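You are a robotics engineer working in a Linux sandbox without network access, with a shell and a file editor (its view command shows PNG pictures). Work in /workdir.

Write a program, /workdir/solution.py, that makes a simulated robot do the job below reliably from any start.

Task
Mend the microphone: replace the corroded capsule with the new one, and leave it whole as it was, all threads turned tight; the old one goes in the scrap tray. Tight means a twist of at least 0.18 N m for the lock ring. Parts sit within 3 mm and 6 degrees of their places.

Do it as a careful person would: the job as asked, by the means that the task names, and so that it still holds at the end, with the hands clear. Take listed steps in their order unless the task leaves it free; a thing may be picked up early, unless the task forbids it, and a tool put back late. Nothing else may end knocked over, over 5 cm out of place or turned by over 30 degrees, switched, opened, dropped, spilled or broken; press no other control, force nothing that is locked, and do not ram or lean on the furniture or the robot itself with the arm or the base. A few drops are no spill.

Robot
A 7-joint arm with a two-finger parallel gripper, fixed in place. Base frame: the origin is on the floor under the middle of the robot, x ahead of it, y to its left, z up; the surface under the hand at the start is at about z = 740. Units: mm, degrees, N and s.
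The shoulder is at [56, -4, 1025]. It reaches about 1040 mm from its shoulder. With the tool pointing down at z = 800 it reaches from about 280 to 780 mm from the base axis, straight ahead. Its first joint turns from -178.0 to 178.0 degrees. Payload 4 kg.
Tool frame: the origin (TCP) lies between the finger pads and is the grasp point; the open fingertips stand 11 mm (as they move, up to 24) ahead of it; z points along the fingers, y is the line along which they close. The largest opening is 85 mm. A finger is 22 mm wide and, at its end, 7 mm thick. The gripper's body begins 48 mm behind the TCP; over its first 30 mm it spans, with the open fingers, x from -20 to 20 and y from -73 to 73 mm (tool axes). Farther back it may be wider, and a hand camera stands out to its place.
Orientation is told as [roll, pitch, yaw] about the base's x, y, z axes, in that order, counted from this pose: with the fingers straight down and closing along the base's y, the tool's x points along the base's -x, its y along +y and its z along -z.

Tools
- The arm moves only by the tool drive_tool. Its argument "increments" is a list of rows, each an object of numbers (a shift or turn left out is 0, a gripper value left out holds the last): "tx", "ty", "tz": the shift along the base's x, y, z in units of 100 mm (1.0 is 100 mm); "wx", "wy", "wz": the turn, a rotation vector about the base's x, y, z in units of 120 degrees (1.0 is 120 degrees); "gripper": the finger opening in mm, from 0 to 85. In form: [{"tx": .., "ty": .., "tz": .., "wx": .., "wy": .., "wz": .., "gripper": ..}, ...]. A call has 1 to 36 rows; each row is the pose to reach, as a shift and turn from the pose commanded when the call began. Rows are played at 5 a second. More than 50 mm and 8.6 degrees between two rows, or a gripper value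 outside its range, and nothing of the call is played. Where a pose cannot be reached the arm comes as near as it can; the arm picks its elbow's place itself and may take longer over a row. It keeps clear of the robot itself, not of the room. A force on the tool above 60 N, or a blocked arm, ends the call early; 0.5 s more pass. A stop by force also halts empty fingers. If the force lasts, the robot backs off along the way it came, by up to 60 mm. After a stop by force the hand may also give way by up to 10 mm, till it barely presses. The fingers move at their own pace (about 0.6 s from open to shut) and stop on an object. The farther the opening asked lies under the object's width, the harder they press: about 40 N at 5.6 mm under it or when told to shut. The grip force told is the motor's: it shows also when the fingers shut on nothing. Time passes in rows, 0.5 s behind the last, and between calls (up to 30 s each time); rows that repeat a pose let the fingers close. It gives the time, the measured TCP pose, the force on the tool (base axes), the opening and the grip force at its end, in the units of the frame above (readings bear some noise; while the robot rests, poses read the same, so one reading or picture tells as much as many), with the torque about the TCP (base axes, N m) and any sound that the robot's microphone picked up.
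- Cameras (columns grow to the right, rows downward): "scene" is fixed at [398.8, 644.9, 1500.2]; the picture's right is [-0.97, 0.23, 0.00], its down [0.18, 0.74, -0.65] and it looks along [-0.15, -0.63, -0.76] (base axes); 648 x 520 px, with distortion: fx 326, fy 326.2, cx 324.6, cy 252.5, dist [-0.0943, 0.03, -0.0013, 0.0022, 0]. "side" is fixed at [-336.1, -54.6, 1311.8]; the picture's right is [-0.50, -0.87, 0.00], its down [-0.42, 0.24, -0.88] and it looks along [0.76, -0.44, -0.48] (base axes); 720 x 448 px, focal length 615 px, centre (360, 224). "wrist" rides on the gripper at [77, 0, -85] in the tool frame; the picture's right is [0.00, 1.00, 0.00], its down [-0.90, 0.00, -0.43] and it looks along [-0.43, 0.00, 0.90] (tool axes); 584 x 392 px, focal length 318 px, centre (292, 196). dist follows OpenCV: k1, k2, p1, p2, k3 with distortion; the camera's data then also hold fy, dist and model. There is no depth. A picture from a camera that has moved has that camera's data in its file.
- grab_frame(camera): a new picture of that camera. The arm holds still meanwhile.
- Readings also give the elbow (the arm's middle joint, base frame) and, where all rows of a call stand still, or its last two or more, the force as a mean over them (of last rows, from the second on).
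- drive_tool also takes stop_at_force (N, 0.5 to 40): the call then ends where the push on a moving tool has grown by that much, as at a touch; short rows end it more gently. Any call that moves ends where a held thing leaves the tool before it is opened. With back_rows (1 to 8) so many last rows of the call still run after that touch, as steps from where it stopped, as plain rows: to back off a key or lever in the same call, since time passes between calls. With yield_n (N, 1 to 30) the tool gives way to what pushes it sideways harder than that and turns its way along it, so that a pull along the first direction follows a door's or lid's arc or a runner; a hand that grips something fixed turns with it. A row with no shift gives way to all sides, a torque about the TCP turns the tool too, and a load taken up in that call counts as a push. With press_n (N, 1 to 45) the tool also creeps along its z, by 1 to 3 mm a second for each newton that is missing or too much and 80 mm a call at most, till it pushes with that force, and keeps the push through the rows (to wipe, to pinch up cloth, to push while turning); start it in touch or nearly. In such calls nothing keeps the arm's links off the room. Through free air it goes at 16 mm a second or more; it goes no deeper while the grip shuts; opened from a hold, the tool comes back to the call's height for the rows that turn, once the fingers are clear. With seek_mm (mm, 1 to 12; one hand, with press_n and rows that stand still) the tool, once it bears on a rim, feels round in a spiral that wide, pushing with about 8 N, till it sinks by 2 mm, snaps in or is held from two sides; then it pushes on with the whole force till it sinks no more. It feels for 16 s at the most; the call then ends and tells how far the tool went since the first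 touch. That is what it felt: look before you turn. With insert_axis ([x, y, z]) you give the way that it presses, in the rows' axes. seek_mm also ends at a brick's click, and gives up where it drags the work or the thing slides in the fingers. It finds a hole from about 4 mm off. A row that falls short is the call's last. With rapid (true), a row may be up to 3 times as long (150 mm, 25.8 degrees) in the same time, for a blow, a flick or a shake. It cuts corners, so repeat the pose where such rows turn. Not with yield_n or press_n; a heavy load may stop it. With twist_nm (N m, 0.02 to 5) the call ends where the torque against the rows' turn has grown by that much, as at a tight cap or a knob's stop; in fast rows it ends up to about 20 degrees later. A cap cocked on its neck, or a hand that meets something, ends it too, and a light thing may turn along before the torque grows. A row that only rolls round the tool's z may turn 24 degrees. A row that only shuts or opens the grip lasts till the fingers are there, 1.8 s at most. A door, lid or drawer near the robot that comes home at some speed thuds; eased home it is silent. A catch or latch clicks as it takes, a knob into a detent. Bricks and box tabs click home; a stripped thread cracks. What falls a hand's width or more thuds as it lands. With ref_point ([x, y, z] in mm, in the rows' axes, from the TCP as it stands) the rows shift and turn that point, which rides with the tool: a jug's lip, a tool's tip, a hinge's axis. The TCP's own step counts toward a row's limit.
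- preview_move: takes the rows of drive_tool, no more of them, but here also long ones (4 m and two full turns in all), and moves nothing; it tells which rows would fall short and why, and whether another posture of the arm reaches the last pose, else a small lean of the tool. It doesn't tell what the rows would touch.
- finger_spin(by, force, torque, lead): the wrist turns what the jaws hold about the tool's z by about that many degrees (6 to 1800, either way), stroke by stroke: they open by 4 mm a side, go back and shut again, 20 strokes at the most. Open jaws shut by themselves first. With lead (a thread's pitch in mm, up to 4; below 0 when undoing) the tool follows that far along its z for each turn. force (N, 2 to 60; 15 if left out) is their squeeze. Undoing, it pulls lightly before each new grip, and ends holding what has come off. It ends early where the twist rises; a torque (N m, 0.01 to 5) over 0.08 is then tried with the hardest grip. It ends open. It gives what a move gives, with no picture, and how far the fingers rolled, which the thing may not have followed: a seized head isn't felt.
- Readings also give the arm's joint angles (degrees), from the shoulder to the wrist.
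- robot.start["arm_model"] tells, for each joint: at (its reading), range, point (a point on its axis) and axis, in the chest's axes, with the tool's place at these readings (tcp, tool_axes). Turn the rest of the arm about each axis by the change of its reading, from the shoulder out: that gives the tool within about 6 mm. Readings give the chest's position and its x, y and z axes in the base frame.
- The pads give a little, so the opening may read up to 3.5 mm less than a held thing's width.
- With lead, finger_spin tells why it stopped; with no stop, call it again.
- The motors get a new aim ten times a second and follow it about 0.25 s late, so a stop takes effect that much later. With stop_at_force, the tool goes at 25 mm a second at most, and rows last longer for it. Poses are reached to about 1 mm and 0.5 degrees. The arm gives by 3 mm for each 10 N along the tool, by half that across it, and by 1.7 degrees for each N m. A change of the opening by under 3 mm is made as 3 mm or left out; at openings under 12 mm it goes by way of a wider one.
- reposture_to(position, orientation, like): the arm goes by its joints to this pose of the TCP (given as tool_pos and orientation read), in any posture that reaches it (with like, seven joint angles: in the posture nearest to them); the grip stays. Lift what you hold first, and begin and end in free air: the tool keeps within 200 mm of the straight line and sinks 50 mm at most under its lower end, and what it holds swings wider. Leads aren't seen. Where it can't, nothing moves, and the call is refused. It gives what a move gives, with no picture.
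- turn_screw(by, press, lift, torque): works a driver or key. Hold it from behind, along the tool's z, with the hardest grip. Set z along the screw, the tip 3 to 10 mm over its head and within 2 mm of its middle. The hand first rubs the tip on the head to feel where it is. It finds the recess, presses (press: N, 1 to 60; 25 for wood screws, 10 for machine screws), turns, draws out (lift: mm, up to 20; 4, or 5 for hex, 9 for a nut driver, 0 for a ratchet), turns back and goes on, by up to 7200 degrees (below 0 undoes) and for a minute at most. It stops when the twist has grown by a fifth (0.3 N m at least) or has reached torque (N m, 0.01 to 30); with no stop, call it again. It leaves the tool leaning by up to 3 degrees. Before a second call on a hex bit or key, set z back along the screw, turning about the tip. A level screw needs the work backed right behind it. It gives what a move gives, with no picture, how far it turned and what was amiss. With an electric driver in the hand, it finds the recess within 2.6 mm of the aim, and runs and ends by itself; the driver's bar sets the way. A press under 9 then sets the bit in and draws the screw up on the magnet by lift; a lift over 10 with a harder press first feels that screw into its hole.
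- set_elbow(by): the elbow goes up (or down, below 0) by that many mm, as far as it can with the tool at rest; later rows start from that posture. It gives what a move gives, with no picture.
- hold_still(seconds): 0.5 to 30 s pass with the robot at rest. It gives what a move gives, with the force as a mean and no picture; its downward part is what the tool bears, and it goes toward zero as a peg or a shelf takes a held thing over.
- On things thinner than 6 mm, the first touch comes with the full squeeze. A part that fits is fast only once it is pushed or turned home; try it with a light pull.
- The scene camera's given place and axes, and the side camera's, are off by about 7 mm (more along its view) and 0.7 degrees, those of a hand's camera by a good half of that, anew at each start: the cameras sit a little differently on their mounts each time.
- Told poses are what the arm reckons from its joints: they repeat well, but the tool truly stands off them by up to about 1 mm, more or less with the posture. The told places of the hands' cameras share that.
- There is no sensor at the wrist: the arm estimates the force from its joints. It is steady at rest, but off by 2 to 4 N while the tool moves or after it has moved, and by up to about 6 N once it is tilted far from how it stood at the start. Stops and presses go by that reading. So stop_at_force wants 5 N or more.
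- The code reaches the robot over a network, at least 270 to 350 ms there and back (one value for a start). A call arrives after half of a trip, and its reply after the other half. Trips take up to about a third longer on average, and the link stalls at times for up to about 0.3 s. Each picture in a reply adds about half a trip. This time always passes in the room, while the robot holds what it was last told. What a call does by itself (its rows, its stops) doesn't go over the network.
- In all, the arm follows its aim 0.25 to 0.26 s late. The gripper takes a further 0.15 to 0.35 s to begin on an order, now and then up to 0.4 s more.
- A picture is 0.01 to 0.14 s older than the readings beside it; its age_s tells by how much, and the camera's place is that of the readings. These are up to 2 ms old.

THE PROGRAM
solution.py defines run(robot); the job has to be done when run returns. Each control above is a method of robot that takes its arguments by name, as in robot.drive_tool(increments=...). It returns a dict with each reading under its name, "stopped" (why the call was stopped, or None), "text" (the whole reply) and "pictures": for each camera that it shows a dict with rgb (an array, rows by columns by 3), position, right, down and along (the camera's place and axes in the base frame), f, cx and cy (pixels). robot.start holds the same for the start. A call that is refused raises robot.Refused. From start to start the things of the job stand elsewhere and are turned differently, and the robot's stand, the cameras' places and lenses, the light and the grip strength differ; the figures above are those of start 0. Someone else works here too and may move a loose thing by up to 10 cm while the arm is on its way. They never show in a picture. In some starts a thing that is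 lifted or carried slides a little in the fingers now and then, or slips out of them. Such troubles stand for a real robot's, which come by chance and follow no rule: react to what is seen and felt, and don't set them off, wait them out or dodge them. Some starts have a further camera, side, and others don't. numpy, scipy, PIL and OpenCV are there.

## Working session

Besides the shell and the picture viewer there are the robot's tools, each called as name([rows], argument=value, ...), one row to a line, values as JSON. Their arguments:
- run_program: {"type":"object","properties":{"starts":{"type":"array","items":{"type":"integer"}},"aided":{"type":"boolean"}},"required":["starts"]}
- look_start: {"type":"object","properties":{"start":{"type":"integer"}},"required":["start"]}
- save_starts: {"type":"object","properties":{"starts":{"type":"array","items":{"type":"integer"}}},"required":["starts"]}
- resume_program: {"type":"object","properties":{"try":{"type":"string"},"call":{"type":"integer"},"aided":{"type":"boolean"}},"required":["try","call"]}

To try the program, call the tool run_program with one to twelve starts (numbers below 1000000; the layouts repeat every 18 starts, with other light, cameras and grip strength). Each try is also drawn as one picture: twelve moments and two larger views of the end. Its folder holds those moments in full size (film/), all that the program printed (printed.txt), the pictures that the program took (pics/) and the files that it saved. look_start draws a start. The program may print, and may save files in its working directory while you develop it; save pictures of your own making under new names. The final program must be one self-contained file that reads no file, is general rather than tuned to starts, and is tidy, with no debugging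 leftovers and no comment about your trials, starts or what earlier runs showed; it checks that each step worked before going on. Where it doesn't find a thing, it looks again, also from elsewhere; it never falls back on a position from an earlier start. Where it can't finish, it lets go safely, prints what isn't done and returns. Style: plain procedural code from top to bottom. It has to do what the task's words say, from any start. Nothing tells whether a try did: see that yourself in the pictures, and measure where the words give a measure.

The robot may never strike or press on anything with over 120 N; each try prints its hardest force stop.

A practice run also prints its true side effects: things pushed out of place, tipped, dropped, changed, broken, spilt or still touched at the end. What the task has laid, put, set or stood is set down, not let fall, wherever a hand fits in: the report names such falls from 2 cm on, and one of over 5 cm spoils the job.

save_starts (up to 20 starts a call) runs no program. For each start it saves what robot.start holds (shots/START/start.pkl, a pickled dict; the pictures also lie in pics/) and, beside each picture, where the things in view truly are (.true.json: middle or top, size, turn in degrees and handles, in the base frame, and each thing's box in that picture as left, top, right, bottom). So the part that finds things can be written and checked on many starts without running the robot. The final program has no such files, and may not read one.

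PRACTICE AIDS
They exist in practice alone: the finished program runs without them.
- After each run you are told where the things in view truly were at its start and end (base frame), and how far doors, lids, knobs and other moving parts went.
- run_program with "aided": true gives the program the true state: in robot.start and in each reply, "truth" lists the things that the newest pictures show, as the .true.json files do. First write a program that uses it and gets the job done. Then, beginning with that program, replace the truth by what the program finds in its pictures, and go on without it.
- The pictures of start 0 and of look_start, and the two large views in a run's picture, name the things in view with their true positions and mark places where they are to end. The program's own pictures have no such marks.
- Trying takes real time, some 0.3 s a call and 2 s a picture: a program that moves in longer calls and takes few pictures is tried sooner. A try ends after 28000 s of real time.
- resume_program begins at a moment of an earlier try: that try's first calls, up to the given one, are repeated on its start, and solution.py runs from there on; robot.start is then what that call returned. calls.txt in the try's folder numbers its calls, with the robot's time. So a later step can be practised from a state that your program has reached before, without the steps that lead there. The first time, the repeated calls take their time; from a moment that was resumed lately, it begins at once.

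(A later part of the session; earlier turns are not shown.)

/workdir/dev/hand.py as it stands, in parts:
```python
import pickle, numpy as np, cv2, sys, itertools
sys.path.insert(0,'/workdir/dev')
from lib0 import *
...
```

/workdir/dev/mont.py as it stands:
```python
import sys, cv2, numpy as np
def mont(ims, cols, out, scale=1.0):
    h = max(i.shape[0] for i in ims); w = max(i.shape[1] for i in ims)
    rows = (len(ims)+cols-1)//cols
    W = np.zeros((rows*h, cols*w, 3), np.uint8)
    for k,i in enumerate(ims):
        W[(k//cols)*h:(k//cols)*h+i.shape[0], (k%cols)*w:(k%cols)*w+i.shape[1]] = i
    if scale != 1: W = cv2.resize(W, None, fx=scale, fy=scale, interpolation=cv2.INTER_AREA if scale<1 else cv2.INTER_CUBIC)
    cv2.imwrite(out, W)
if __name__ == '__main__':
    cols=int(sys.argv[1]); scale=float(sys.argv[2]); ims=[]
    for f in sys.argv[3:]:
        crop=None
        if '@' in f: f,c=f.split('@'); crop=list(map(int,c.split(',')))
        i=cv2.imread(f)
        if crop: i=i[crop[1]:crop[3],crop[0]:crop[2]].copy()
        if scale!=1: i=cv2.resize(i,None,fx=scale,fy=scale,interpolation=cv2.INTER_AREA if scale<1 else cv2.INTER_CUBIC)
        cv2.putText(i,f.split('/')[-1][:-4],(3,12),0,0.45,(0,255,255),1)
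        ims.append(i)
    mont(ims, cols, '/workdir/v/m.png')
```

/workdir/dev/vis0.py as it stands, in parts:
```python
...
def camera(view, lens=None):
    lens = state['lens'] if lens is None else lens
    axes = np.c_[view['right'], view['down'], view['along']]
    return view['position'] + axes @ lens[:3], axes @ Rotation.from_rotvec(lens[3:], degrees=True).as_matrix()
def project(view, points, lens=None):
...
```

View /workdir/v/m.png

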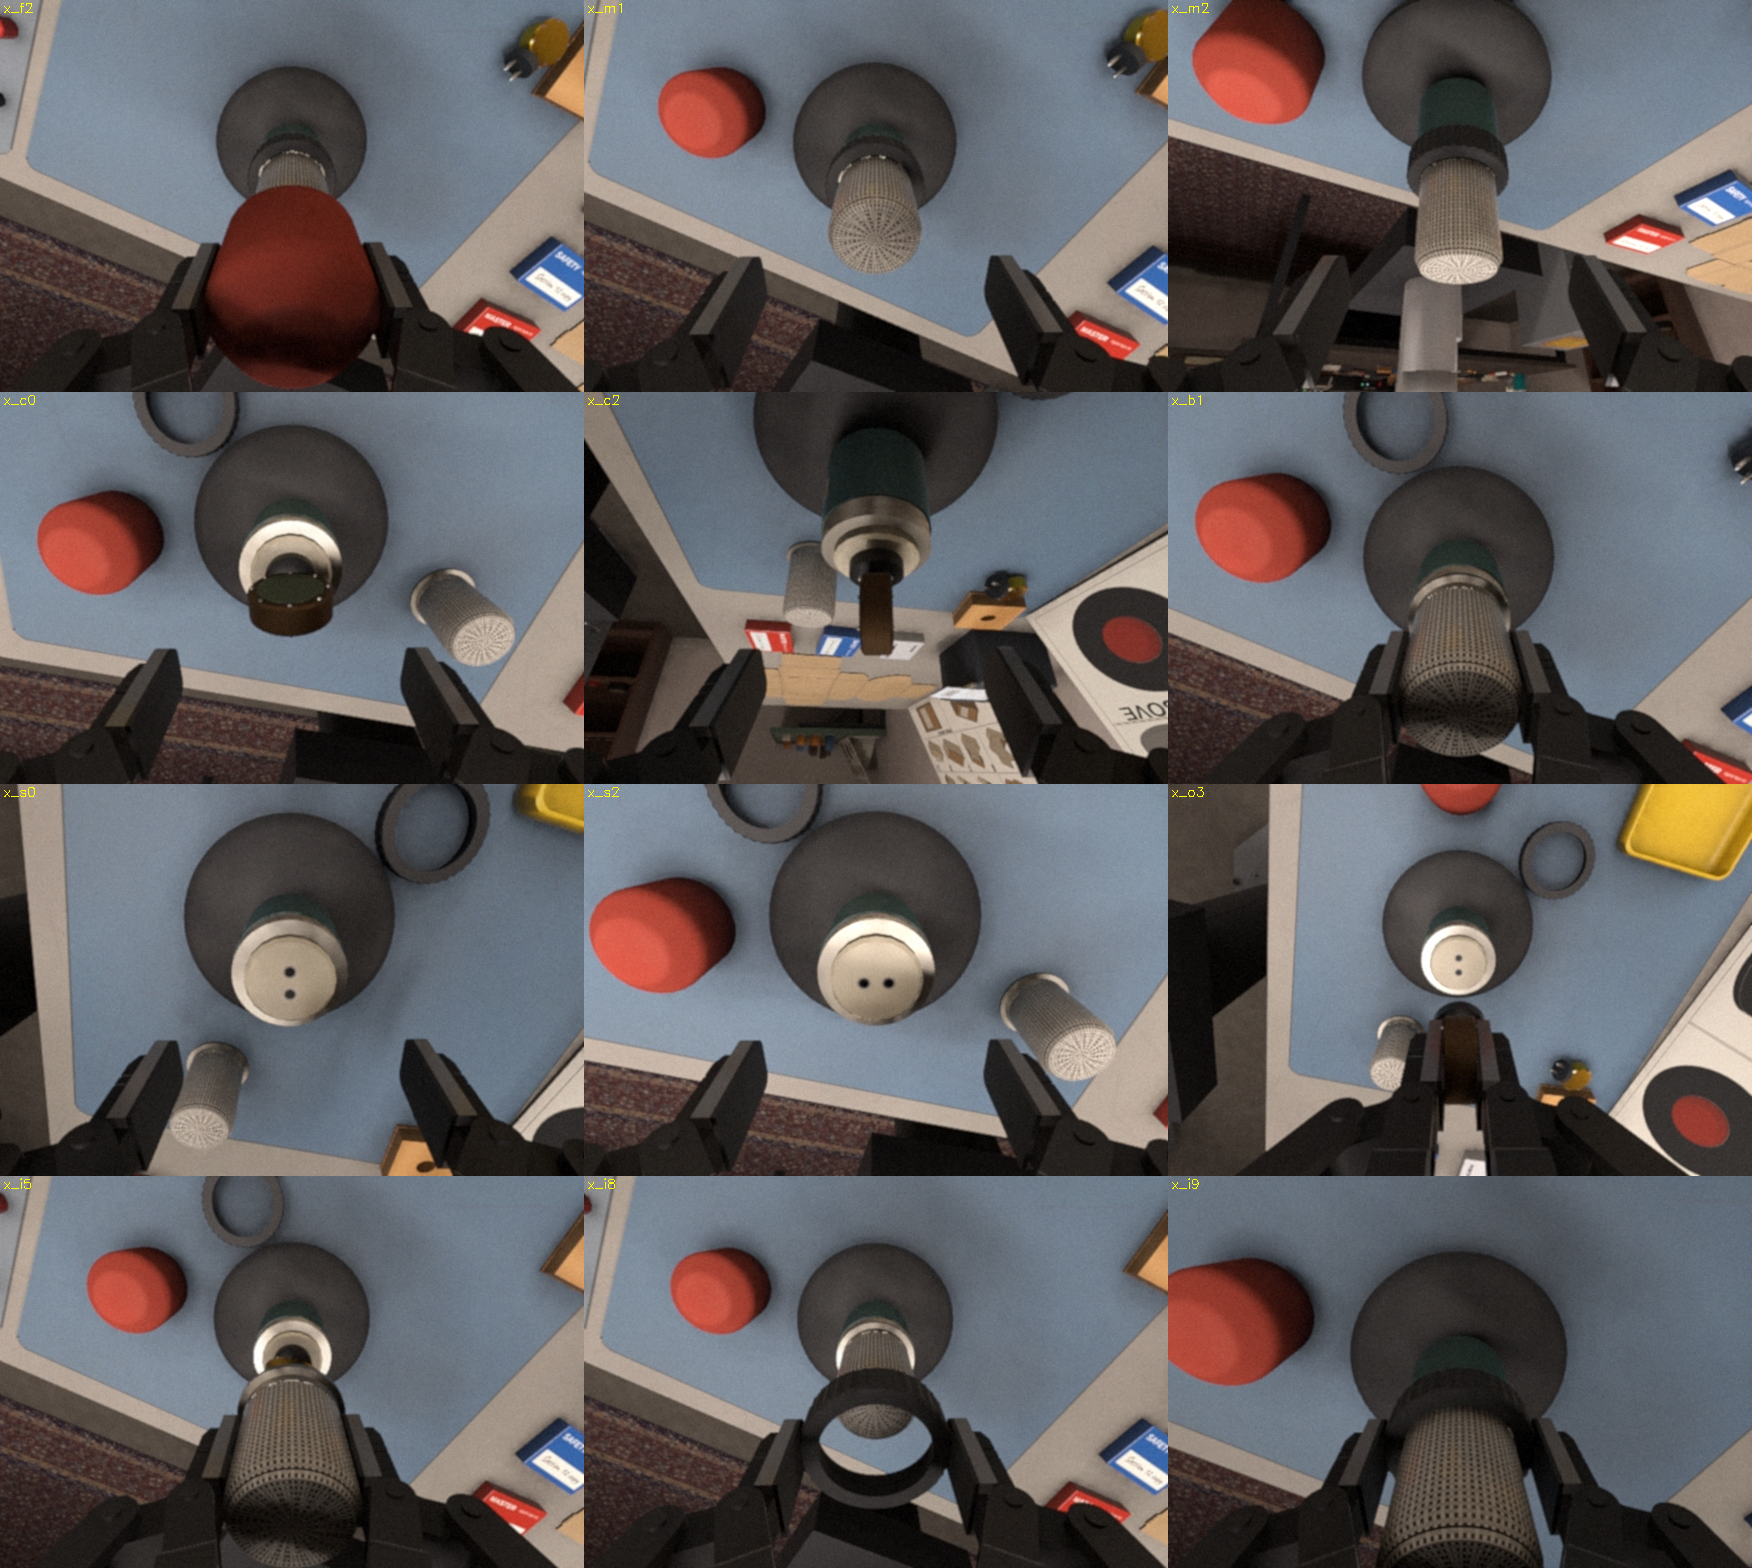

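```bash
mkdir -p /workdir/src && cd /workdir/src && cat > a_base.py <<'E'
"""Mend the microphone: swap its corroded capsule for the new one and close it up again.

Everything is found with the wrist camera, by fitting outlines of simple solids to the edges in
its pictures. A pose is a pair (position, rotation matrix); lengths are mm, angles degrees.
"""
import cv2
import numpy as np
from scipy import ndimage
from scipy.optimize import least_squares
from scipy.spatial.transform import Rotation

TABLE = 740.0
CRUISE = 950.0          # tool height at which held parts pass over the microphone
CELL, CELLS = 2.5, 400  # the map of the bench
UP = np.array([0.0, 0.0, 1.0])

state = {}   # the robot, its last reading, the commanded pose, the lens correction, the map
places = {}  # the pose in which each thing was last seen


# ---------------------------------------------------------------- geometry

def rot(axis, degrees):
    return Rotation.from_euler(axis, degrees, degrees=True).as_matrix()


def turn_by(vector):
    return Rotation.from_rotvec(vector, degrees=True).as_matrix()


def turn_of(matrix):
    return Rotation.from_matrix(matrix).as_rotvec(degrees=True)


def wrap(degrees):
    return (degrees + 180) % 360 - 180


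def heading(vector):
    return np.degrees(np.arctan2(vector[1], vector[0]))


def toward(azimuth):
    return rot('z', azimuth)[:, 0]


def at_height(point, z):
    return np.array([point[0], point[1], z])


def upright(point, yaw=0.0):
    return np.array(point, float), rot('z', yaw)


def placed(points, pose):
    return points @ pose[1].T + pose[0]


def compose(outer, inner):
    return placed(inner[0], outer), outer[1] @ inner[1]


def inverse(pose):
    return -pose[0] @ pose[1], pose[1].T


def raised(pose, by):
    return pose[0] + by * UP, pose[1]


def nudged(pose, step):
    """Shift a pose, turn it about the vertical, and tip it about its own y and x."""
    return pose[0] + step[:3], rot('z', step[3]) @ pose[1] @ rot('YX', step[4:6])


def hand(azimuth, lean=0.0):
    """Fingers down and camera toward the azimuth; a lean swings the fingers to the camera's side."""
    return rot('z', azimuth) @ np.diag([1.0, -1.0, -1.0]) @ rot('y', lean)


# ---------------------------------------------------------------- shapes

def lathe(*circles):
    angles = np.linspace(0, 2 * np.pi, 48, endpoint=False)
    return np.vstack([np.c_[r * np.cos(angles), r * np.sin(angles), np.full(48, z)] for r, z in circles])


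def box(xs, ys, zs):
    return np.array([(x, y, z) for x in xs for y in ys for z in zs], float)


def lifted(model, by):
    return [(points + by * UP, tone) for points, tone in model]


# A model is a list of convex parts, each with the colour change expected across its outline.
# ANY accepts every change; a part with None only hides others. Flat parts are marks on top.
ANY, DARK, BRIGHT = (0, 0, 0), (-0.4, -0.4, -0.4), (0.4, 0.4, 0.4)
RED, YELLOW, WOOD, BLACK = (1, -0.5, -0.5), (0.5, 0.5, -1), (1, 0, -0.7), (0.3, 0, -1)
STAND = [(lathe((64.8, 0), (64.8, 10)), BLACK), (lathe((25, 10), (25, 80)), None)]
FOAM = [(lathe((28.9, 0), (28.9, 40), (21, 57)), RED)]
RING = [(lathe((28.8, 0), (28.8, 16)), DARK), (lathe((22.5, 16)), ANY)]
BASKET = [(lathe((24.5, 0), (24.5, 3)), ANY), (lathe((21, 3), (21, 60)), ANY)]
CAPSULE = [(lathe((16.5, -6), (16.5, 6))[:, [0, 2, 1]], ANY), (lathe((12, -24), (12, -16.5)), DARK)]
SOCKET = [(lathe((19, 86)), ANY)] + [(lathe((2, 86)) + [x, 0, 0], DARK) for x in (-5, 5)]
HOLDER = [(box((-30, 30), (-30, 30), (0, 18)), None), (box((-30, 30), (-30, 30), (18,)), WOOD),
          (lathe((8, 18)), DARK)]
TRAY = [(box((-55, 55), (-45, 45), (0, 22)), None), (box((-55, 55), (-45, 45), (22,)), YELLOW)]
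E
cat > b_see.py <<'E'


# ---------------------------------------------------------------- pictures

def project(view, points, lens=None):
    lens = state['lens'] if lens is None else lens
    local = ((points - view['position']) @ view['axes'] - lens[:3]) @ turn_by(lens[3:])
    return local[..., :2] / np.maximum(local[..., 2:], 1.0) * view['f'] + view['centre']


def sample(image, pixels):
    pixels = np.clip(pixels, -10, 5000).astype(np.float32)
    return cv2.remap(image, pixels[..., 0], pixels[..., 1], cv2.INTER_LINEAR, borderMode=cv2.BORDER_REPLICATE)


def silhouette(view, parts, pose, margin):
    mask = np.zeros(view['image'].shape[:2], np.uint8)
    for points in parts:
        pixels = np.clip(project(view, placed(points, pose)), -5000, 5000)
        cv2.fillConvexPoly(mask, cv2.convexHull(pixels.round().astype(np.int32)), 1)
    return cv2.dilate(mask, np.ones((2 * margin + 1, 2 * margin + 1), np.uint8))


def fingertip(gap):
    """How far the fingertips stand ahead of the grasp point."""
    return np.interp(gap, [12, 33, 42, 58, 72, 85], [23.8, 23, 22, 19.1, 15.7, 11])


def make_view(picture, tool, gap):
    view = {'image': cv2.GaussianBlur(picture['rgb'].astype(np.float32), (0, 0), 0.7), 'tool': tool,
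            'position': np.array(picture['position']), 'f': picture['f'],
            'axes': np.c_[picture['right'], picture['down'], picture['along']],
            'centre': np.array([picture['cx'], picture['cy']]) - 0.5}
    tip, half = fingertip(gap), gap / 2
    finger = np.vstack([box((-11, 11), (half, half + 7), (tip,)), box((-12, 12), (half, half + 13), (tip - 40,))])
    link = np.vstack([box((-14, 14), (half + 3, half + 20), (tip - 38,)), box((-20, 20), (12, 74), (-50, -62))])
    hidden = silhouette(view, [finger, link, finger * [1, -1, 1], link * [1, -1, 1]], tool, 4)
    hidden[:4] = hidden[-4:] = hidden[:, :4] = hidden[:, -4:] = 1
    view['hidden'] = hidden.astype(np.float32)
    return view


def outline(view, model, pose):
    """Visible points on the model's outline: in its own frame, as pixels, their normals, their tones."""
    hulls = []
    for k, (points, tone) in enumerate(model):
        world = placed(points, pose)
        pixels = project(view, world)
        order = cv2.convexHull(pixels.astype(np.float32), returnPoints=False)[:, 0]
        depth = np.linalg.norm(world.mean(0) - view['position']) if np.ptp(points[:, 2]) else -k
        sides = np.roll(pixels[order], -1, 0) - pixels[order]
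        lengths = np.linalg.norm(sides, axis=1) + 1e-9
        hulls.append((depth, points[order], pixels[order], sides[:, ::-1] * [1, -1] / lengths[:, None], lengths, tone))
    found = []
    for depth, points, _, normals, lengths, tone in hulls:
        if tone is None:
            continue
        ends = np.cumsum(lengths)
        way = np.linspace(0, ends[-1], int(np.clip(ends[-1] / 4, 16, 160)), endpoint=False) + 0.5
        k = np.minimum(np.searchsorted(ends, way), len(ends) - 1)
        spots = points[k] + (1 - (ends[k] - way) / lengths[k])[:, None] * (np.roll(points, -1, 0) - points)[k]
        pixels = project(view, placed(spots, pose))
        visible = sample(view['hidden'], pixels[None])[0] == 0
        for other_depth, _, corners, outward, _, _ in hulls:
            if other_depth < depth:
                visible &= (pixels @ outward.T - (corners * outward).sum(1)).max(1) > 2
        found.append(np.c_[spots, pixels, normals[k], np.tile(tone, (len(k), 1))][visible])
    return np.split(np.vstack(found), [3, 5, 7], axis=1)


def edges(view, pixels, normals, tones, reach):
    """For each outline point the offset to the best edge within reach, and a weight from 0 to 1."""
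    steps = np.arange(-reach - 1.5, reach + 1.6, 0.5)
    line = pixels[:, None] + steps[:, None] * normals[:, None]
    sideways = normals[:, None, ::-1] * [1, -1]
    colours = sum(sample(view['image'], line + k * sideways) for k in (-1.3, 0, 1.3)) / 3
    change = colours[:, :-4] - colours[:, 4:]
    strength = np.where(tones.any(1)[:, None], (change * tones[:, None]).sum(2), 0.6 * np.linalg.norm(change, axis=2))
    steps = steps[2:-2]
    peaks = (strength[:, 1:-1] >= strength[:, :-2]) & (strength[:, 1:-1] >= strength[:, 2:])
    k = np.argmax(peaks * strength[:, 1:-1] * np.exp(-0.7 * (steps[1:-1] / reach) ** 2), 1) + 1
    before, best, after = (strength[np.arange(len(k)), k + d] for d in (-1, 0, 1))
    offsets = steps[k] + 0.5 * np.clip((after - before) / np.maximum(2 * (2 * best - before - after), 1e-6), -1, 1)
    return offsets, np.clip(best / 12 - 0.2, 0, 1) * (best >= before) * (best >= after)


def match(views, model, pose, reach):
    matches = []
    for view in views:
        spots, pixels, normals, tones = outline(view, model, pose)
        if len(spots):
            matches.append((view, spots, pixels, normals) + edges(view, pixels, normals, tones, reach))
    return matches


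def agreement(views, model, pose, tolerance=1.5):
    """The share of the model's outline that lies on edges."""
    scores = [weights * np.exp(-(offsets / tolerance) ** 2) for *_, offsets, weights in match(views, model, pose, 2 * tolerance)]
    return sum(s.sum() for s in scores) / (sum(len(s) for s in scores) + 5)


def fit(views, model, pose, slack, reaches=(6, 4, 2.5, 2.5), lens_slack=(0,) * 6):
    """Move the pose, and the lens if it has slack, until the outline lies on the edges."""
    scale, lens = np.r_[slack, lens_slack], state['lens']
    free = (np.eye(12) * scale)[scale > 0]
    x = np.zeros(len(free))

    def misses(x):
        step = x @ free
        trial = nudged(pose, step)
        return np.concatenate([x] + [
            weights * (((project(view, placed(spots, trial), lens + step[6:]) - pixels) * normals).sum(1) - offsets)
            for view, spots, pixels, normals, offsets, weights in matches])

    for reach in reaches:
        matches = match(views, model, nudged(pose, x @ free), reach)
        x = least_squares(misses, x, loss='cauchy', f_scale=reach / 4, max_nfev=12).x
        state['lens'] = lens + (x @ free)[6:]
    pose = nudged(pose, x @ free)
    return pose, agreement(views, model, pose)
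E
cd /workdir && cat > dev/tools2.py <<'E'
import pickle, glob, sys, types, numpy as np, cv2
sys.path.insert(0,'/workdir/dev')
from mont import mont
def build(*names):
    M = types.ModuleType('M')
    files = sorted(glob.glob('/workdir/src/*.py'))
    exec(compile(''.join(open(f).read() for f in files), 'main', 'exec'), M.__dict__)
    M.state['lens'] = np.zeros(6)
    return M
def load(M, path):
    p = pickle.load(open(path, 'rb')); v = M.make_view(p, p['tool'], p['gap']); v['truth'] = p.get('truth'); v['rgb'] = p['rgb']; v['gap'] = p['gap']; return v
def truth(v, name):
    for t in v['truth'] or []:
        if t['name'] == name and 'centre' in t: return t
def draw(M, view, items, k=3, half=None, gamma=0.7, label=None):
    im = (np.clip(view['rgb'][:, :, ::-1] / 255., 0, 1) ** gamma * 255).astype(np.uint8)
    im = cv2.resize(im, None, fx=k, fy=k, interpolation=cv2.INTER_CUBIC); c = None
    for model, pose in items:
        if pose is None: continue
        px = M.outline(view, model, pose)[1]
        for u in px: cv2.circle(im, tuple(int(round((x + .5) * k - .5)) for x in u), 1, (0, 255, 0), -1)
        if c is None and len(px): c = ((px.min(0) + px.max(0)) / 2 * k).astype(int)
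    if half:
        if c is None: c = np.array(im.shape[1::-1]) // 2
        im = cv2.copyMakeBorder(im, half, half, half, half, cv2.BORDER_CONSTANT); im = im[c[1]:c[1] + 2 * half, c[0]:c[0] + 2 * half].copy()
    if label: cv2.putText(im, label, (3, 14), 0, 0.5, (0, 255, 255), 1)
    return im
E
cat > dev/t4.py <<'E'
from tools2 import *
from scipy.optimize import minimize
M=build(); np.set_printoptions(precision=2,suppress=True)
# calibrate start 0 from all base views, then draw the part models
R='/workdir/runs/'
names=['003_start0/x_m1','003_start0/x_m2','005_start0/x_c0','005_start0/x_c1','005_start0/x_c2','005_start0/x_c3','006_start0/x_s0','006_start0/x_s1','006_start0/x_s2','006_start0/x_s3','008_start0/x_k0']
vs=[load(M,R+n+'.pkl') for n in names]
mic=M.upright([226,-388,740],-167)
st=M.STAND+[(M.lathe((29,72),(22,140)),None)]
mic,q=M.fit(vs,st,mic,[10,10,0,0,0,0],(14,8,4,2.5),[4,4,4,.5,.5,.5]); print(mic[0],q,M.state['lens'])
mic,q=M.fit(vs[6:],M.STAND+M.SOCKET,mic,[10,10,0,10,0,0],(4,2.5,2.5),[4,4,4,.5,.5,.5]); print(mic[0],M.heading(mic[1][:,0]),q,M.state['lens'])
np.save('/workdir/dev/lens0.npy',M.state['lens'])
ims=[draw(M,vs[6],[(M.SOCKET,mic)],3,200),draw(M,vs[10],[(M.SOCKET,mic)],3,200)]
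for k in (2,4): ims.append(draw(M,vs[k],[(M.CAPSULE,M.raised(mic,110))],3,200))
for n,m,ks in (('foam windshield',M.FOAM,(0,8)),('lock ring',M.RING,(6,10)),('mesh basket',M.BASKET,(2,8))):
    t=truth(vs[ks[1]],n); p,q=M.fit(vs[2:],m,M.upright([*t['centre'][:2],740]),[5,5,0,0,0,0]); print(n,t['centre'],t['size'],p[0],q)
    ims+=[draw(M,vs[k],[(m,p)],2.5,200) for k in ks]
ims+=[draw(M,vs[k],[(M.BASKET,M.raised(mic,80)),(M.RING[:1],M.raised(mic,72))],2.5,200) for k in (0,1)]
mont(ims,4,'/workdir/v/m.png')
E
cd dev && python t4.py
```

```text
[ 225.29 -388.49  740.  ] 0.9221361839352087 [-0.5  -0.99 -3.34  0.26  0.34  0.29]
[ 225.18 -388.41  740.  ] -165.60606980708917 0.7878043259492745 [-0.3  -0.42 -3.48  0.35  0.27  0.26]
foam windshield [341.0, -360.0, 768.0] [58.0, 58.0, 57.0] [ 341.1  -359.33  740.  ] 0.6370279886696367
lock ring [301.0, -449.0, 748.0] [58.0, 58.0, 16.0] [ 299.94 -449.62  740.  ] 0.5142536353728334
mesh basket [100.0, -361.0, 770.0] [49.0, 49.0, 60.0] [  99.79 -361.27  740.  ] 0.6173761504380996
```

View /workdir/v/m.png

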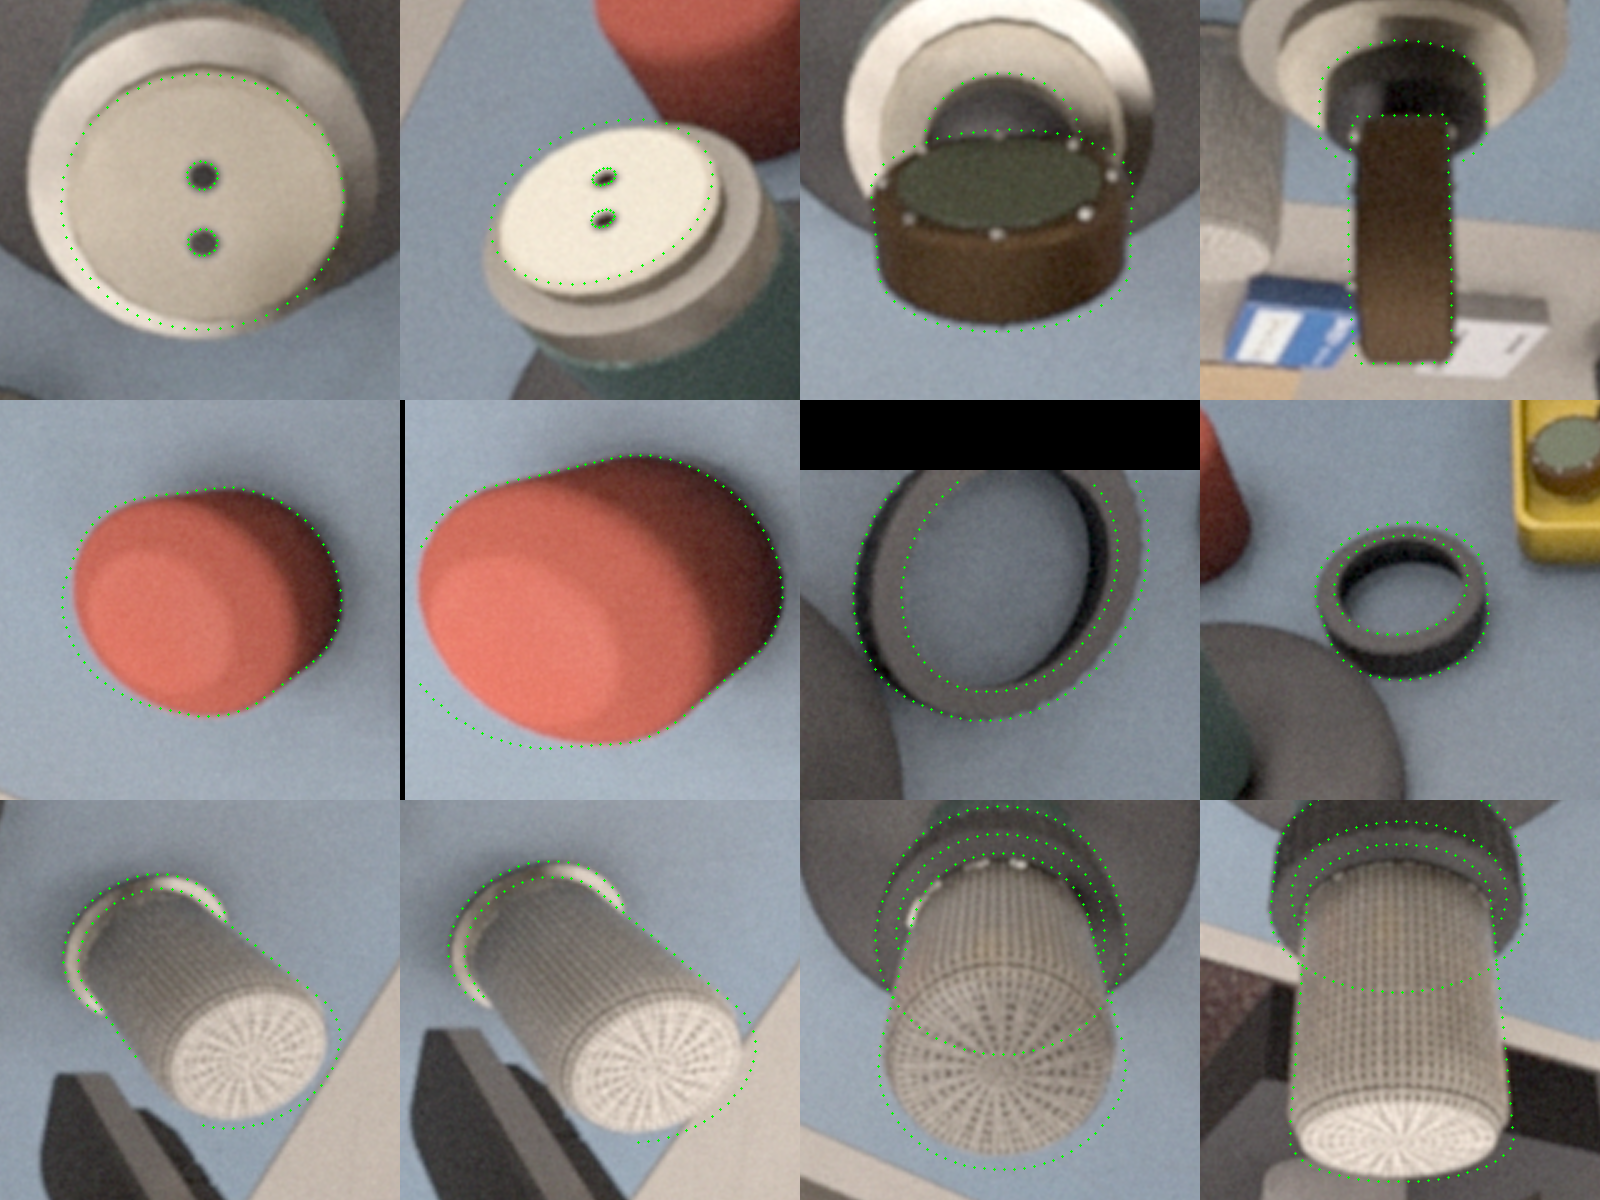

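```bash
cd /workdir/dev && cat > t5.py <<'E'
from tools2 import *
from scipy.optimize import least_squares
M=build(); np.set_printoptions(precision=2,suppress=True)
R='/workdir/runs/'
L=M.lathe
def shape_fit(sets, maker, x0, slack, rounds=(8,5,3,2.5,2.5), lens=False):
    # sets: list of dict(views, pose, lens); Gauss-Newton on shape with poses refit each round
    x=np.array(x0,float)
    for reach in rounds:
        J=[];r=[]
        for s in sets:
            M.state['lens']=s['lens']
            s['pose'],s['q']=M.fit(s['views'],maker(x),s['pose'],slack,(reach,),[4,4,4,.5,.5,.5] if lens else (0,)*6); s['lens']=M.state['lens']
            for v,spots,px,n,off,w in M.match(s['views'],maker(x),s['pose'],reach):
                cols=[]
                for k in range(len(x)):
                    y=x.copy(); y[k]+=.3
                    # move of support function along the normal, per part
                    d=np.zeros(len(px))
                    best=np.full(len(px),1e9)
                    for (p0,t),(p1,_) in zip(maker(x),maker(y)):
                        if t is None: continue
                        a=(M.project(v,M.placed(p0,s['pose']))@n.T).max(0); b=(M.project(v,M.placed(p1,s['pose']))@n.T).max(0)
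                        e=abs(a-(px*n).sum(1)); m=e<best; d[m]=(b-a)[m]/.3; best[m]=e[m]
                    cols.append(d*w)
                J.append(np.array(cols).T); r.append(off*w)
        J=np.vstack(J); r=np.concatenate(r)
        x+=least_squares(lambda d:np.r_[J@d-r,d*.3],np.zeros(len(x)),loss='cauchy',f_scale=reach/4).x
    return x,[round(s['q'],2) for s in sets]
sets=[]
for s in (1,2,3,4,5,6,7,8,11):
    vs=[load(M,R+f'011_start{s}/x_m{k}.pkl') for k in range(6)]
    t=truth(vs[0],'studio microphone'); sets.append(dict(views=vs,pose=M.upright([*t['centre'][:2],740]),lens=np.zeros(6)))
mk=lambda x:[(L((x[0],0),(x[0],x[1])),M.BLACK),(L((25,10),(25,72)),None),(L((29,72),(29,88)),None),(L((x[2],94),(x[2],x[3]),(x[4],151)),M.RED)]
print('mic',shape_fit(sets,mk,[64.8,10,28.9,133,18],[10,10,0,0,0,0],(14,8,5,3,2.5,2.5,2.5,2.5),True))
for s in sets: print(s['lens'])
names=['003_start0/x_m1','003_start0/x_m2','005_start0/x_c0','005_start0/x_c1','005_start0/x_c2','005_start0/x_c3','006_start0/x_s0','006_start0/x_s1','006_start0/x_s2','006_start0/x_s3','008_start0/x_k0']
vs=[load(M,R+n+'.pkl') for n in names]
M.state['lens']=np.zeros(6)
mic,q=M.fit(vs,M.STAND+[(M.lathe((29,72),(22,140)),None)],M.upright([226,-388,740],-166),[10,10,0,0,0,0],(14,8,4,2.5),[4,4,4,.5,.5,.5]); l0=M.state['lens']; np.save('lens0.npy',l0)
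S=lambda v,p:[dict(views=v,pose=p,lens=l0)]
xy=[5,5,0,0,0,0]
print('foam',shape_fit(S(vs,M.upright([341,-360,740])),lambda x:[(L((x[0],0),(x[0],x[1]),(x[2],57)),M.RED)],[28.9,39,18],xy))
print('ring',shape_fit(S(vs[2:],M.upright([301,-449,740])),lambda x:[(L((x[0],0),(x[0],16)),M.DARK),(L((x[1],16)),M.ANY)],[28.8,21.3],xy))
print('basket',shape_fit(S(vs[2:],M.upright([100,-361,740])),lambda x:[(L((x[0],0),(x[0],x[1])),M.ANY),(L((x[2],x[1]),(x[2],x[3]),(x[4],60)),M.ANY)],[24.5,3,20.8,55,18],xy))
print('socket',shape_fit(S(vs[6:],mic),lambda x:[(L((x[0],x[1])),M.ANY)]+[(L((x[2],x[1]))+[s*x[3],0,0],M.DARK) for s in (1,-1)],[18.3,85,2,5],[5,5,0,5,0,0],(3,2.5,2.5,2.5)))
cap=lambda x:[(L((x[0],-x[1]),(x[0],x[1]))[:,[0,2,1]]+[0,0,x[2]],M.ANY),(L((x[3],x[4]),(x[3],x[5])),M.DARK)]
print('old',shape_fit(S(vs[2:6],M.raised(mic,110)),cap,[16.2,5.8,0,11.7,-24,-16.5],[5,5,0,5,0,0],(3,2.5,2.5,2.5)))
E
python t5.py
```

```text
mic (array([ 64.81,  10.58,  28.68, 135.54,  18.42]), [np.float64(0.95), np.float64(0.94), np.float64(0.95), np.float64(0.94), np.float64(0.91), np.float64(0.96), np.float64(0.95), np.float64(0.97), np.float64(0.94)])
[ 0.46 -0.96 -2.52  0.59  0.26  0.31]
[-3.53  3.6  -0.14  0.72 -0.16 -0.24]
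[-0.24 -5.2  -8.71 -0.11  0.01  0.12]
[-0.75  4.05 -7.12 -0.04  0.33 -0.03]
[-2.34  2.08  0.82  0.15 -0.12 -0.1 ]
[ 2.7   2.27 -0.27  0.34  0.13 -0.45]
[ 0.83  2.19  2.2   0.22 -0.16  0.44]
[ 1.23  5.08  3.68 -0.3  -0.05  0.2 ]
[-1.05 -0.32 -5.81  0.05  0.07  0.02]
foam (array([28.41, 41.75, 15.43]), [np.float64(0.8)])
ring (array([28.19, 21.31]), [np.float64(0.78)])
basket (array([24.29, -0.47, 20.5 , 53.49, 17.78]), [np.float64(0.71)])
socket (array([18.83, 83.92,  1.92,  5.04]), [np.float64(0.75)])
old (array([ 16.1 ,   5.84,   0.06,  11.64, -24.22, -18.05]), [np.float64(0.72)])
```

```bash
cd /workdir/src && python - <<'E'
s=open('a_base.py').read()
i=s.index('STAND = ')
s=s[:i]+'''STAND = [(lathe((64.8, 0), (64.8, 10.3)), BLACK), (lathe((25, 10), (25, 80)), None)]
FOAM = [(lathe((28.6, 0), (28.6, 41.6), (17.5, 57)), RED)]
RING = [(lathe((28.3, 0), (28.3, 16)), DARK), (lathe((21.3, 16)), ANY)]
BASKET = [(lathe((24.3, 0), (24.3, 1.5)), ANY), (lathe((20.5, 2), (20.5, 53.5), (17.8, 60)), ANY)]
CAPSULE = [(lathe((16.1, -5.9), (16.1, 5.9))[:, [0, 2, 1]], ANY), (lathe((11.7, -24), (11.7, -17.5)), DARK)]
SOCKET = [(lathe((1.9, 85)) + [x, 0, 0], DARK) for x in (-5, 5)]
HOLDER = [(box((-30, 30), (-30, 30), (0, 18)), None), (box((-30, 30), (-30, 30), (18,)), WOOD),
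          (lathe((8, 18)), DARK)]
TRAY = [(box((-55, 55), (-45, 45), (0, 22)), None), (box((-55, 55), (-45, 45), (22,)), YELLOW)]

# For each thing: its model, its colour, the radius of that patch of colour and its height.
THINGS = {
    'microphone': (STAND, (50, 47, 44), 62, 10),
    'foam': (FOAM, (185, 78, 60), 27, 40),
    'ring': (RING, (58, 55, 55), 28, 12),
    'basket': (BASKET, (135, 128, 118), 21, 35),
    'holder': (HOLDER, (180, 132, 88), 30, 18),
    'tray': (TRAY, (205, 162, 59), 48, 12),
    'new capsule': (CAPSULE, (130, 92, 22), 15, 13),
    'old capsule': (CAPSULE, (85, 90, 68), 15, 13),
}
'''
open('a_base.py','w').write(s)
E
cat > c_find.py <<'E'


# ---------------------------------------------------------------- finding things

def tint(colours):
    """Log colour as warmth, redness and brightness."""
    r, g, b = np.moveaxis(np.log(np.asarray(colours, np.float32) + 6), -1, 0)
    return np.stack([r - b, r - g, g], -1)


def centre_map(point):
    ticks = (np.arange(CELLS) - CELLS / 2) * CELL
    state['grid'] = np.stack(np.broadcast_arrays(ticks[:, None], ticks[None], 0.0), -1) + at_height(point, TABLE)


def cell_of(points):
    cells = np.round((points[..., :2] - state['grid'][0, 0, :2]) / CELL).astype(int)
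    return tuple(np.moveaxis(np.clip(cells, 0, CELLS - 1), -1, 0))


def laid_flat(view, image, height):
    """An image that belongs to the view, thrown onto the map at a height; and where that is in sight."""
    pixels = project(view, state['grid'] + height * UP)
    return sample(image, pixels), sample(view['hidden'], pixels) == 0


def patches(views, colour, radius, height, within):
    """The spots on the map that look most like a round patch of this colour."""
    total, count = np.zeros((2, CELLS, CELLS), np.float32)
    for view in views:
        likeness = np.exp(-0.5 * (((tint(view['image']) - tint(colour)) / [0.25, 0.13, 0.5]) ** 2).sum(-1))
        flat, seen = laid_flat(view, likeness.astype(np.float32), height)
        total += flat * seen
        count += seen
    likeness = total / (count + 0.3)
    score = cv2.GaussianBlur(likeness, (0, 0), 0.55 * radius / CELL) - cv2.GaussianBlur(likeness, (0, 0), 1.1 * radius / CELL)
    score *= within & (score == ndimage.maximum_filter(score, int(radius / CELL)))
    best = np.argsort(-score, axis=None)[:5]
    return state['grid'].reshape(-1, 3)[best[score.flat[best] > 0.25 * score.max()]]


def resting_poses(name, spot):
    """The ways in which a thing may rest at a spot, and the slack to fit them with."""
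    if 'capsule' in name:
        return [(spot + 9 * UP, rot('xz', (100, yaw))) for yaw in range(0, 360, 20)], (4, 4, 0, 10, 0, 2)
    if name in ('holder', 'tray'):
        return [upright(spot, yaw) for yaw in range(0, 180, 10)], (6, 6, 0, 10, 0, 0)
    return [upright(spot)], (10, 10, 0, 0, 0, 0)


def search(views, name, within=True, model=None):
    """The pose in which a thing stands on the bench, or None."""
    model = model or THINGS[name][0]
    best, quality = None, 0.45
    for spot in patches(views, *THINGS[name][1:], within):
        poses, slack = resting_poses(name, spot)
        for pose in sorted(poses, key=lambda pose: -agreement(views, model, pose, 3))[:2]:
            pose, found = fit(views, model, pose, slack, (12, 7, 4, 2.5) if name == 'microphone' else (6, 4, 2.5))
            state.setdefault('log', []).append((name, pose[0][:2].round(), round(found, 2)))
            if found > quality:
                best, quality = pose, found
    return best


def find_mat(views):
    """The mat under the microphone: its middle, its axes (x away from the robot) and its half sizes."""
    total, count = np.zeros((CELLS, CELLS, 3)), np.zeros((CELLS, CELLS, 1))
    for view in views:
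        flat, seen = laid_flat(view, tint(view['image']), 0)
        total += flat * seen[..., None]
        count += seen[..., None]
    tints = cv2.GaussianBlur(total / np.maximum(count, 1), (0, 0), 1)
    around = abs(np.linalg.norm(state['grid'] - places['microphone'][0], axis=-1) - 100) < 25
    warmth = np.percentile(tints[around, 0], 30)
    labels, _ = ndimage.label(ndimage.binary_opening(abs(tints[..., 0] - warmth) < 0.09, iterations=2))
    cells = labels == np.bincount(labels[around & (labels > 0)]).argmax()
    middle, sizes, angle = cv2.minAreaRect(state['grid'][cells][:, :2].astype(np.float32))
    angle += 90 * (sizes[0] > sizes[1])
    angle += 180 * (toward(angle)[:2] @ middle < 0)
    state['mat'] = upright(at_height(middle, TABLE), angle), np.sort(sizes) / 2 + 2


def bare_ground(view):
    """The pixels that show bare mat or bench: smooth areas that reach the mat or its sides."""
    logs = cv2.GaussianBlur(np.log(view['image'] + 10), (0, 0), 1.0)
    slope = np.hypot(*(np.linalg.norm(cv2.Sobel(logs, -1, *d) / 8, axis=2) for d in ((1, 0), (0, 1))))
    pose, (deep, wide) = state['mat']
    seeds = silhouette(view, [box((-deep, deep - 10), (-wide - 20, wide + 20), (0,))], pose, 0) > view['hidden']
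    limit = 2.2 * np.median(slope[seeds]) + 0.012 if seeds.any() else 0
    labels, count = ndimage.label(cv2.erode(np.uint8((slope < limit) & (view['hidden'] == 0)), np.ones((3, 3))))
    tints, ground = tint(view['image']), np.zeros(count + 1, bool)
    for label in np.flatnonzero(np.bincount(labels[seeds], minlength=1)[1:] > 120) + 1:
        warmth, redness, brightness = np.median(tints[labels == label], 0)
        ground[label] = -0.4 < warmth < 0.42 and brightness > np.median(tints[seeds, 2]) - 0.45
    mask = cv2.dilate(np.uint8(ground[labels]), cv2.getStructuringElement(cv2.MORPH_ELLIPSE, (9, 9)))
    return cv2.morphologyEx(mask, cv2.MORPH_CLOSE, cv2.getStructuringElement(cv2.MORPH_ELLIPSE, (7, 7)))


def map_clutter(views):
    """How high unknown things may stand: all space is taken but that through which ground was seen."""
    masks = []
    for view in views:
        mask = bare_ground(view)
        for name, pose in places.items():
            mask |= silhouette(view, [points for points, _ in THINGS[name][0]], pose, 5)
        masks.append(mask.astype(np.float32))
    heights = np.zeros((CELLS, CELLS))
    for height in range(6, 115, 9):
        free = np.zeros((CELLS, CELLS), bool)
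        for view, mask in zip(views, masks):
            flat, seen = laid_flat(view, mask, height)
            free |= seen & (flat > 0.5)
        heights[~ndimage.binary_closing(free, border_value=1)] = height + 9 if height < 110 else np.inf
    pose, (deep, wide) = state['mat']
    back, side, _ = np.moveaxis(placed(state['grid'], inverse(pose)), -1, 0)
    leaning = 1.5 * (back - deep)
    highest = np.where((leaning > 0) & (abs(side) < wide + 15), leaning, np.maximum(leaning, 120))
    state['clutter'] = np.minimum(heights, np.where(back < -deep, 0, highest))
E
cd ../dev && cat > t6.py <<'E'
from tools2 import *
import time
M=build(); np.set_printoptions(precision=1,suppress=True)
R='/workdir/runs/'; ims=[]
for s in map(int,sys.argv[1:]):
    M.state['lens']=np.zeros(6); M.places.clear(); M.state['log']=[]; t0=time.time()
    sv=[load(M,R+f'011_start{s}/x_s{k}.pkl') for k in range(3)]
    M.centre_map(sv[0]['position'])
    whole=M.STAND+M.lifted(M.FOAM,94)
    mic=M.search(sv[:1],'microphone',model=whole)
    print(s,M.state['log']); M.state['log']=[]
    if mic is None: mic=M.search(sv[1:2],'microphone',model=whole)
    vs=[load(M,R+f'011_start{s}/x_m{k}.pkl') for k in range(6)]
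    mic,q=M.fit(vs,whole,mic,[10,10,0,0,0,0],(14,8,4,2.5),[4,4,4,.5,.5,.5]); M.places['microphone']=mic
    M.centre_map(mic[0]); M.find_mat(sv)
    print('  mat',M.state['mat'][0][0],M.heading(M.state['mat'][0][1][:,0]).round(1),M.state['mat'][1])
    for n,tn in (('holder','capsule holder'),('tray','scrap tray'),('new capsule','capsule')):
        p=M.search(sv,n); t=[truth(v,tn) for v in sv if truth(v,tn)][0]
        if p is not None: M.places[n]=p
        c=np.array(t['centre'])-(8.4*M.toward(t['yaw']+90) if tn=='capsule' else 0)
        print('  ',n,None if p is None else ((p[0]-c)[:2],M.wrap(M.heading(p[1][:,0])-t['yaw']).round()),[x[2].item() for x in M.state['log']]); M.state['log']=[]
    t1=time.time()
    M.places['foam']=M.raised(mic,94)
    M.map_clutter(sv+[load(M,R+f'011_start{s}/x_c_hi.pkl')]); print('   times',round(t1-t0,1),round(time.time()-t1,1))
    v=sv[1]; im=draw(M,v,[(M.THINGS[n][0],p) for n,p in M.places.items()],1); g=M.bare_ground(v); im[g==0]=im[g==0]*.6+np.array([0,0,100]); ims.append(im)
    flat,seen=M.laid_flat(v,v['image'],0); ims.append(np.uint8(flat[...,::-1]*seen[...,None])[4:-4])
    ims.append(cv2.applyColorMap(np.uint8(np.clip(M.state['clutter']*1.6,0,255)),cv2.COLORMAP_JET)[4:-4])
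rows=[np.hstack(ims[k:k+3]) for k in range(0,len(ims),3)]
mont(rows,1,'/workdir/v/m.png')
E
python t6.py 1 7 8 11
```

```text
1 [('microphone', array([ 383., -311.]), np.float64(0.19)), ('microphone', array([-199., -498.]), np.float64(0.09)), ('microphone', array([ 172., -158.]), np.float64(0.18)), ('microphone', array([   2., -294.]), np.float64(0.09)), ('microphone', array([ 528., -560.]), np.float64(0.3))]Traceback (most recent call last):
  File "/workdir/dev/t6.py", line 14, in <module>
    mic,q=M.fit(vs,whole,mic,[10,10,0,0,0,0],(14,8,4,2.5),[4,4,4,.5,.5,.5]); M.places['microphone']=mic
          ~~~~~^^^^^^^^^^^^^^^^^^^^^^^^^^^^^^^^^^^^^^^^^^^^^^^^^^^^^^^^^^^^
  File "main", line 236, in fit
  File "main", line 73, in nudged
TypeError: 'NoneType' object is not subscriptable
```

View /workdir/v/m.png

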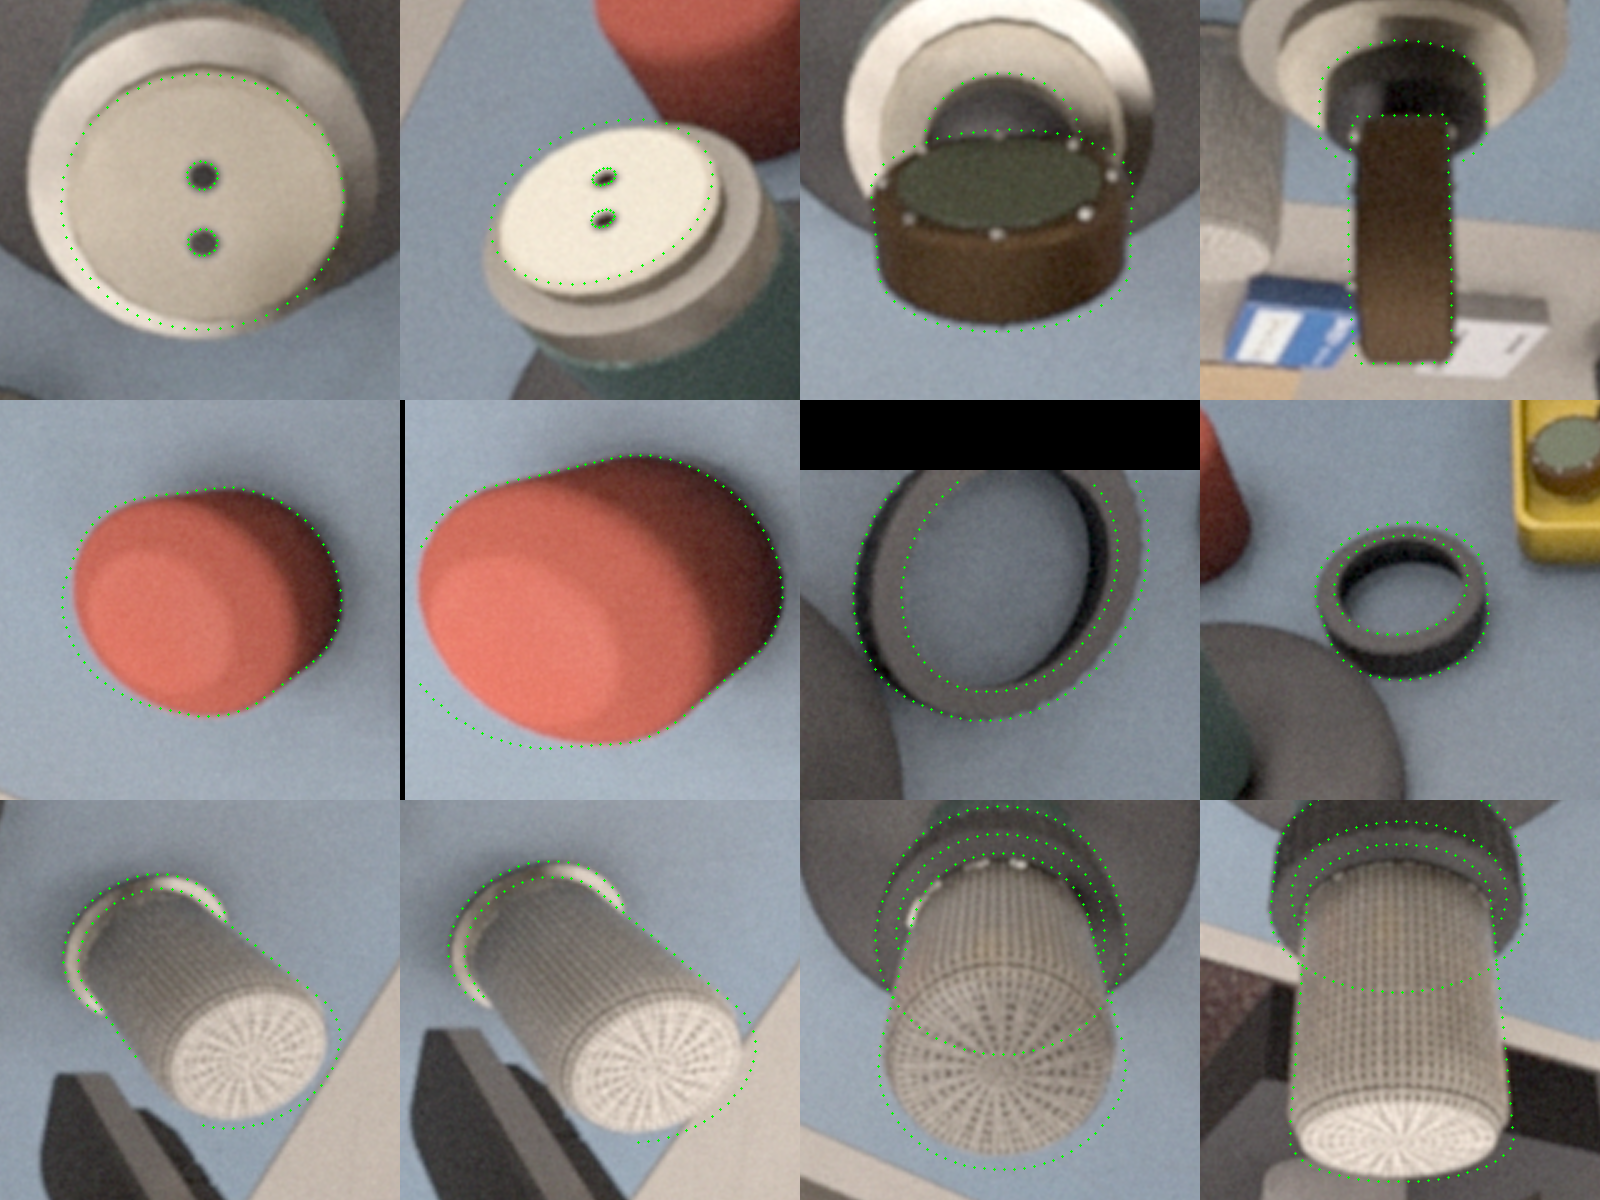

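```bash
cd /workdir/dev && cat > t7.py <<'E'
from tools2 import *
M=build(); np.set_printoptions(precision=1,suppress=True)
R='/workdir/runs/'; ims=[]
print({(tuple(sorted(pickle.load(open(f'/workdir/shots/{s}/start.pkl','rb'))['pictures']['wrist']))) for s in range(18)})
print([round(pickle.load(open(f'/workdir/shots/{s}/start.pkl','rb'))['pictures']['wrist']['f']) for s in range(18)])
whole=M.STAND+M.lifted(M.FOAM,94)
for s in (1,3):
  for k in (0,1):
    v=load(M,R+f'011_start{s}/x_s{k}.pkl'); t=truth(v,'studio microphone')
    p0=M.upright([*t['centre'][:2],740])
    p,q=M.fit([v],whole,p0,(10,10,0,0,0,0),(12,7,4,2.5)); print(p[0],q)
    ims+=[draw(M,v,[(whole,p0)],3,200),draw(M,v,[(whole,p)],3,200)]
mont(ims,4,'/workdir/v/m.png')
E
python t7.py
```

```text
{('age_s', 'along', 'cx', 'cy', 'down', 'f', 'position', 'rgb', 'right')}
[318, 318, 318, 318, 318, 318, 318, 318, 318, 318, 318, 318, 318, 318, 318, 318, 318, 318]
[ 384.8 -303.4  740. ] 0.8871700429162659
[ 382.3 -305.2  740. ] 0.8876558422846508
[ 190.9 -515.6  740. ] 0.7553660406450831
[ 188.7 -516.6  740. ] 0.7077218987231342
```

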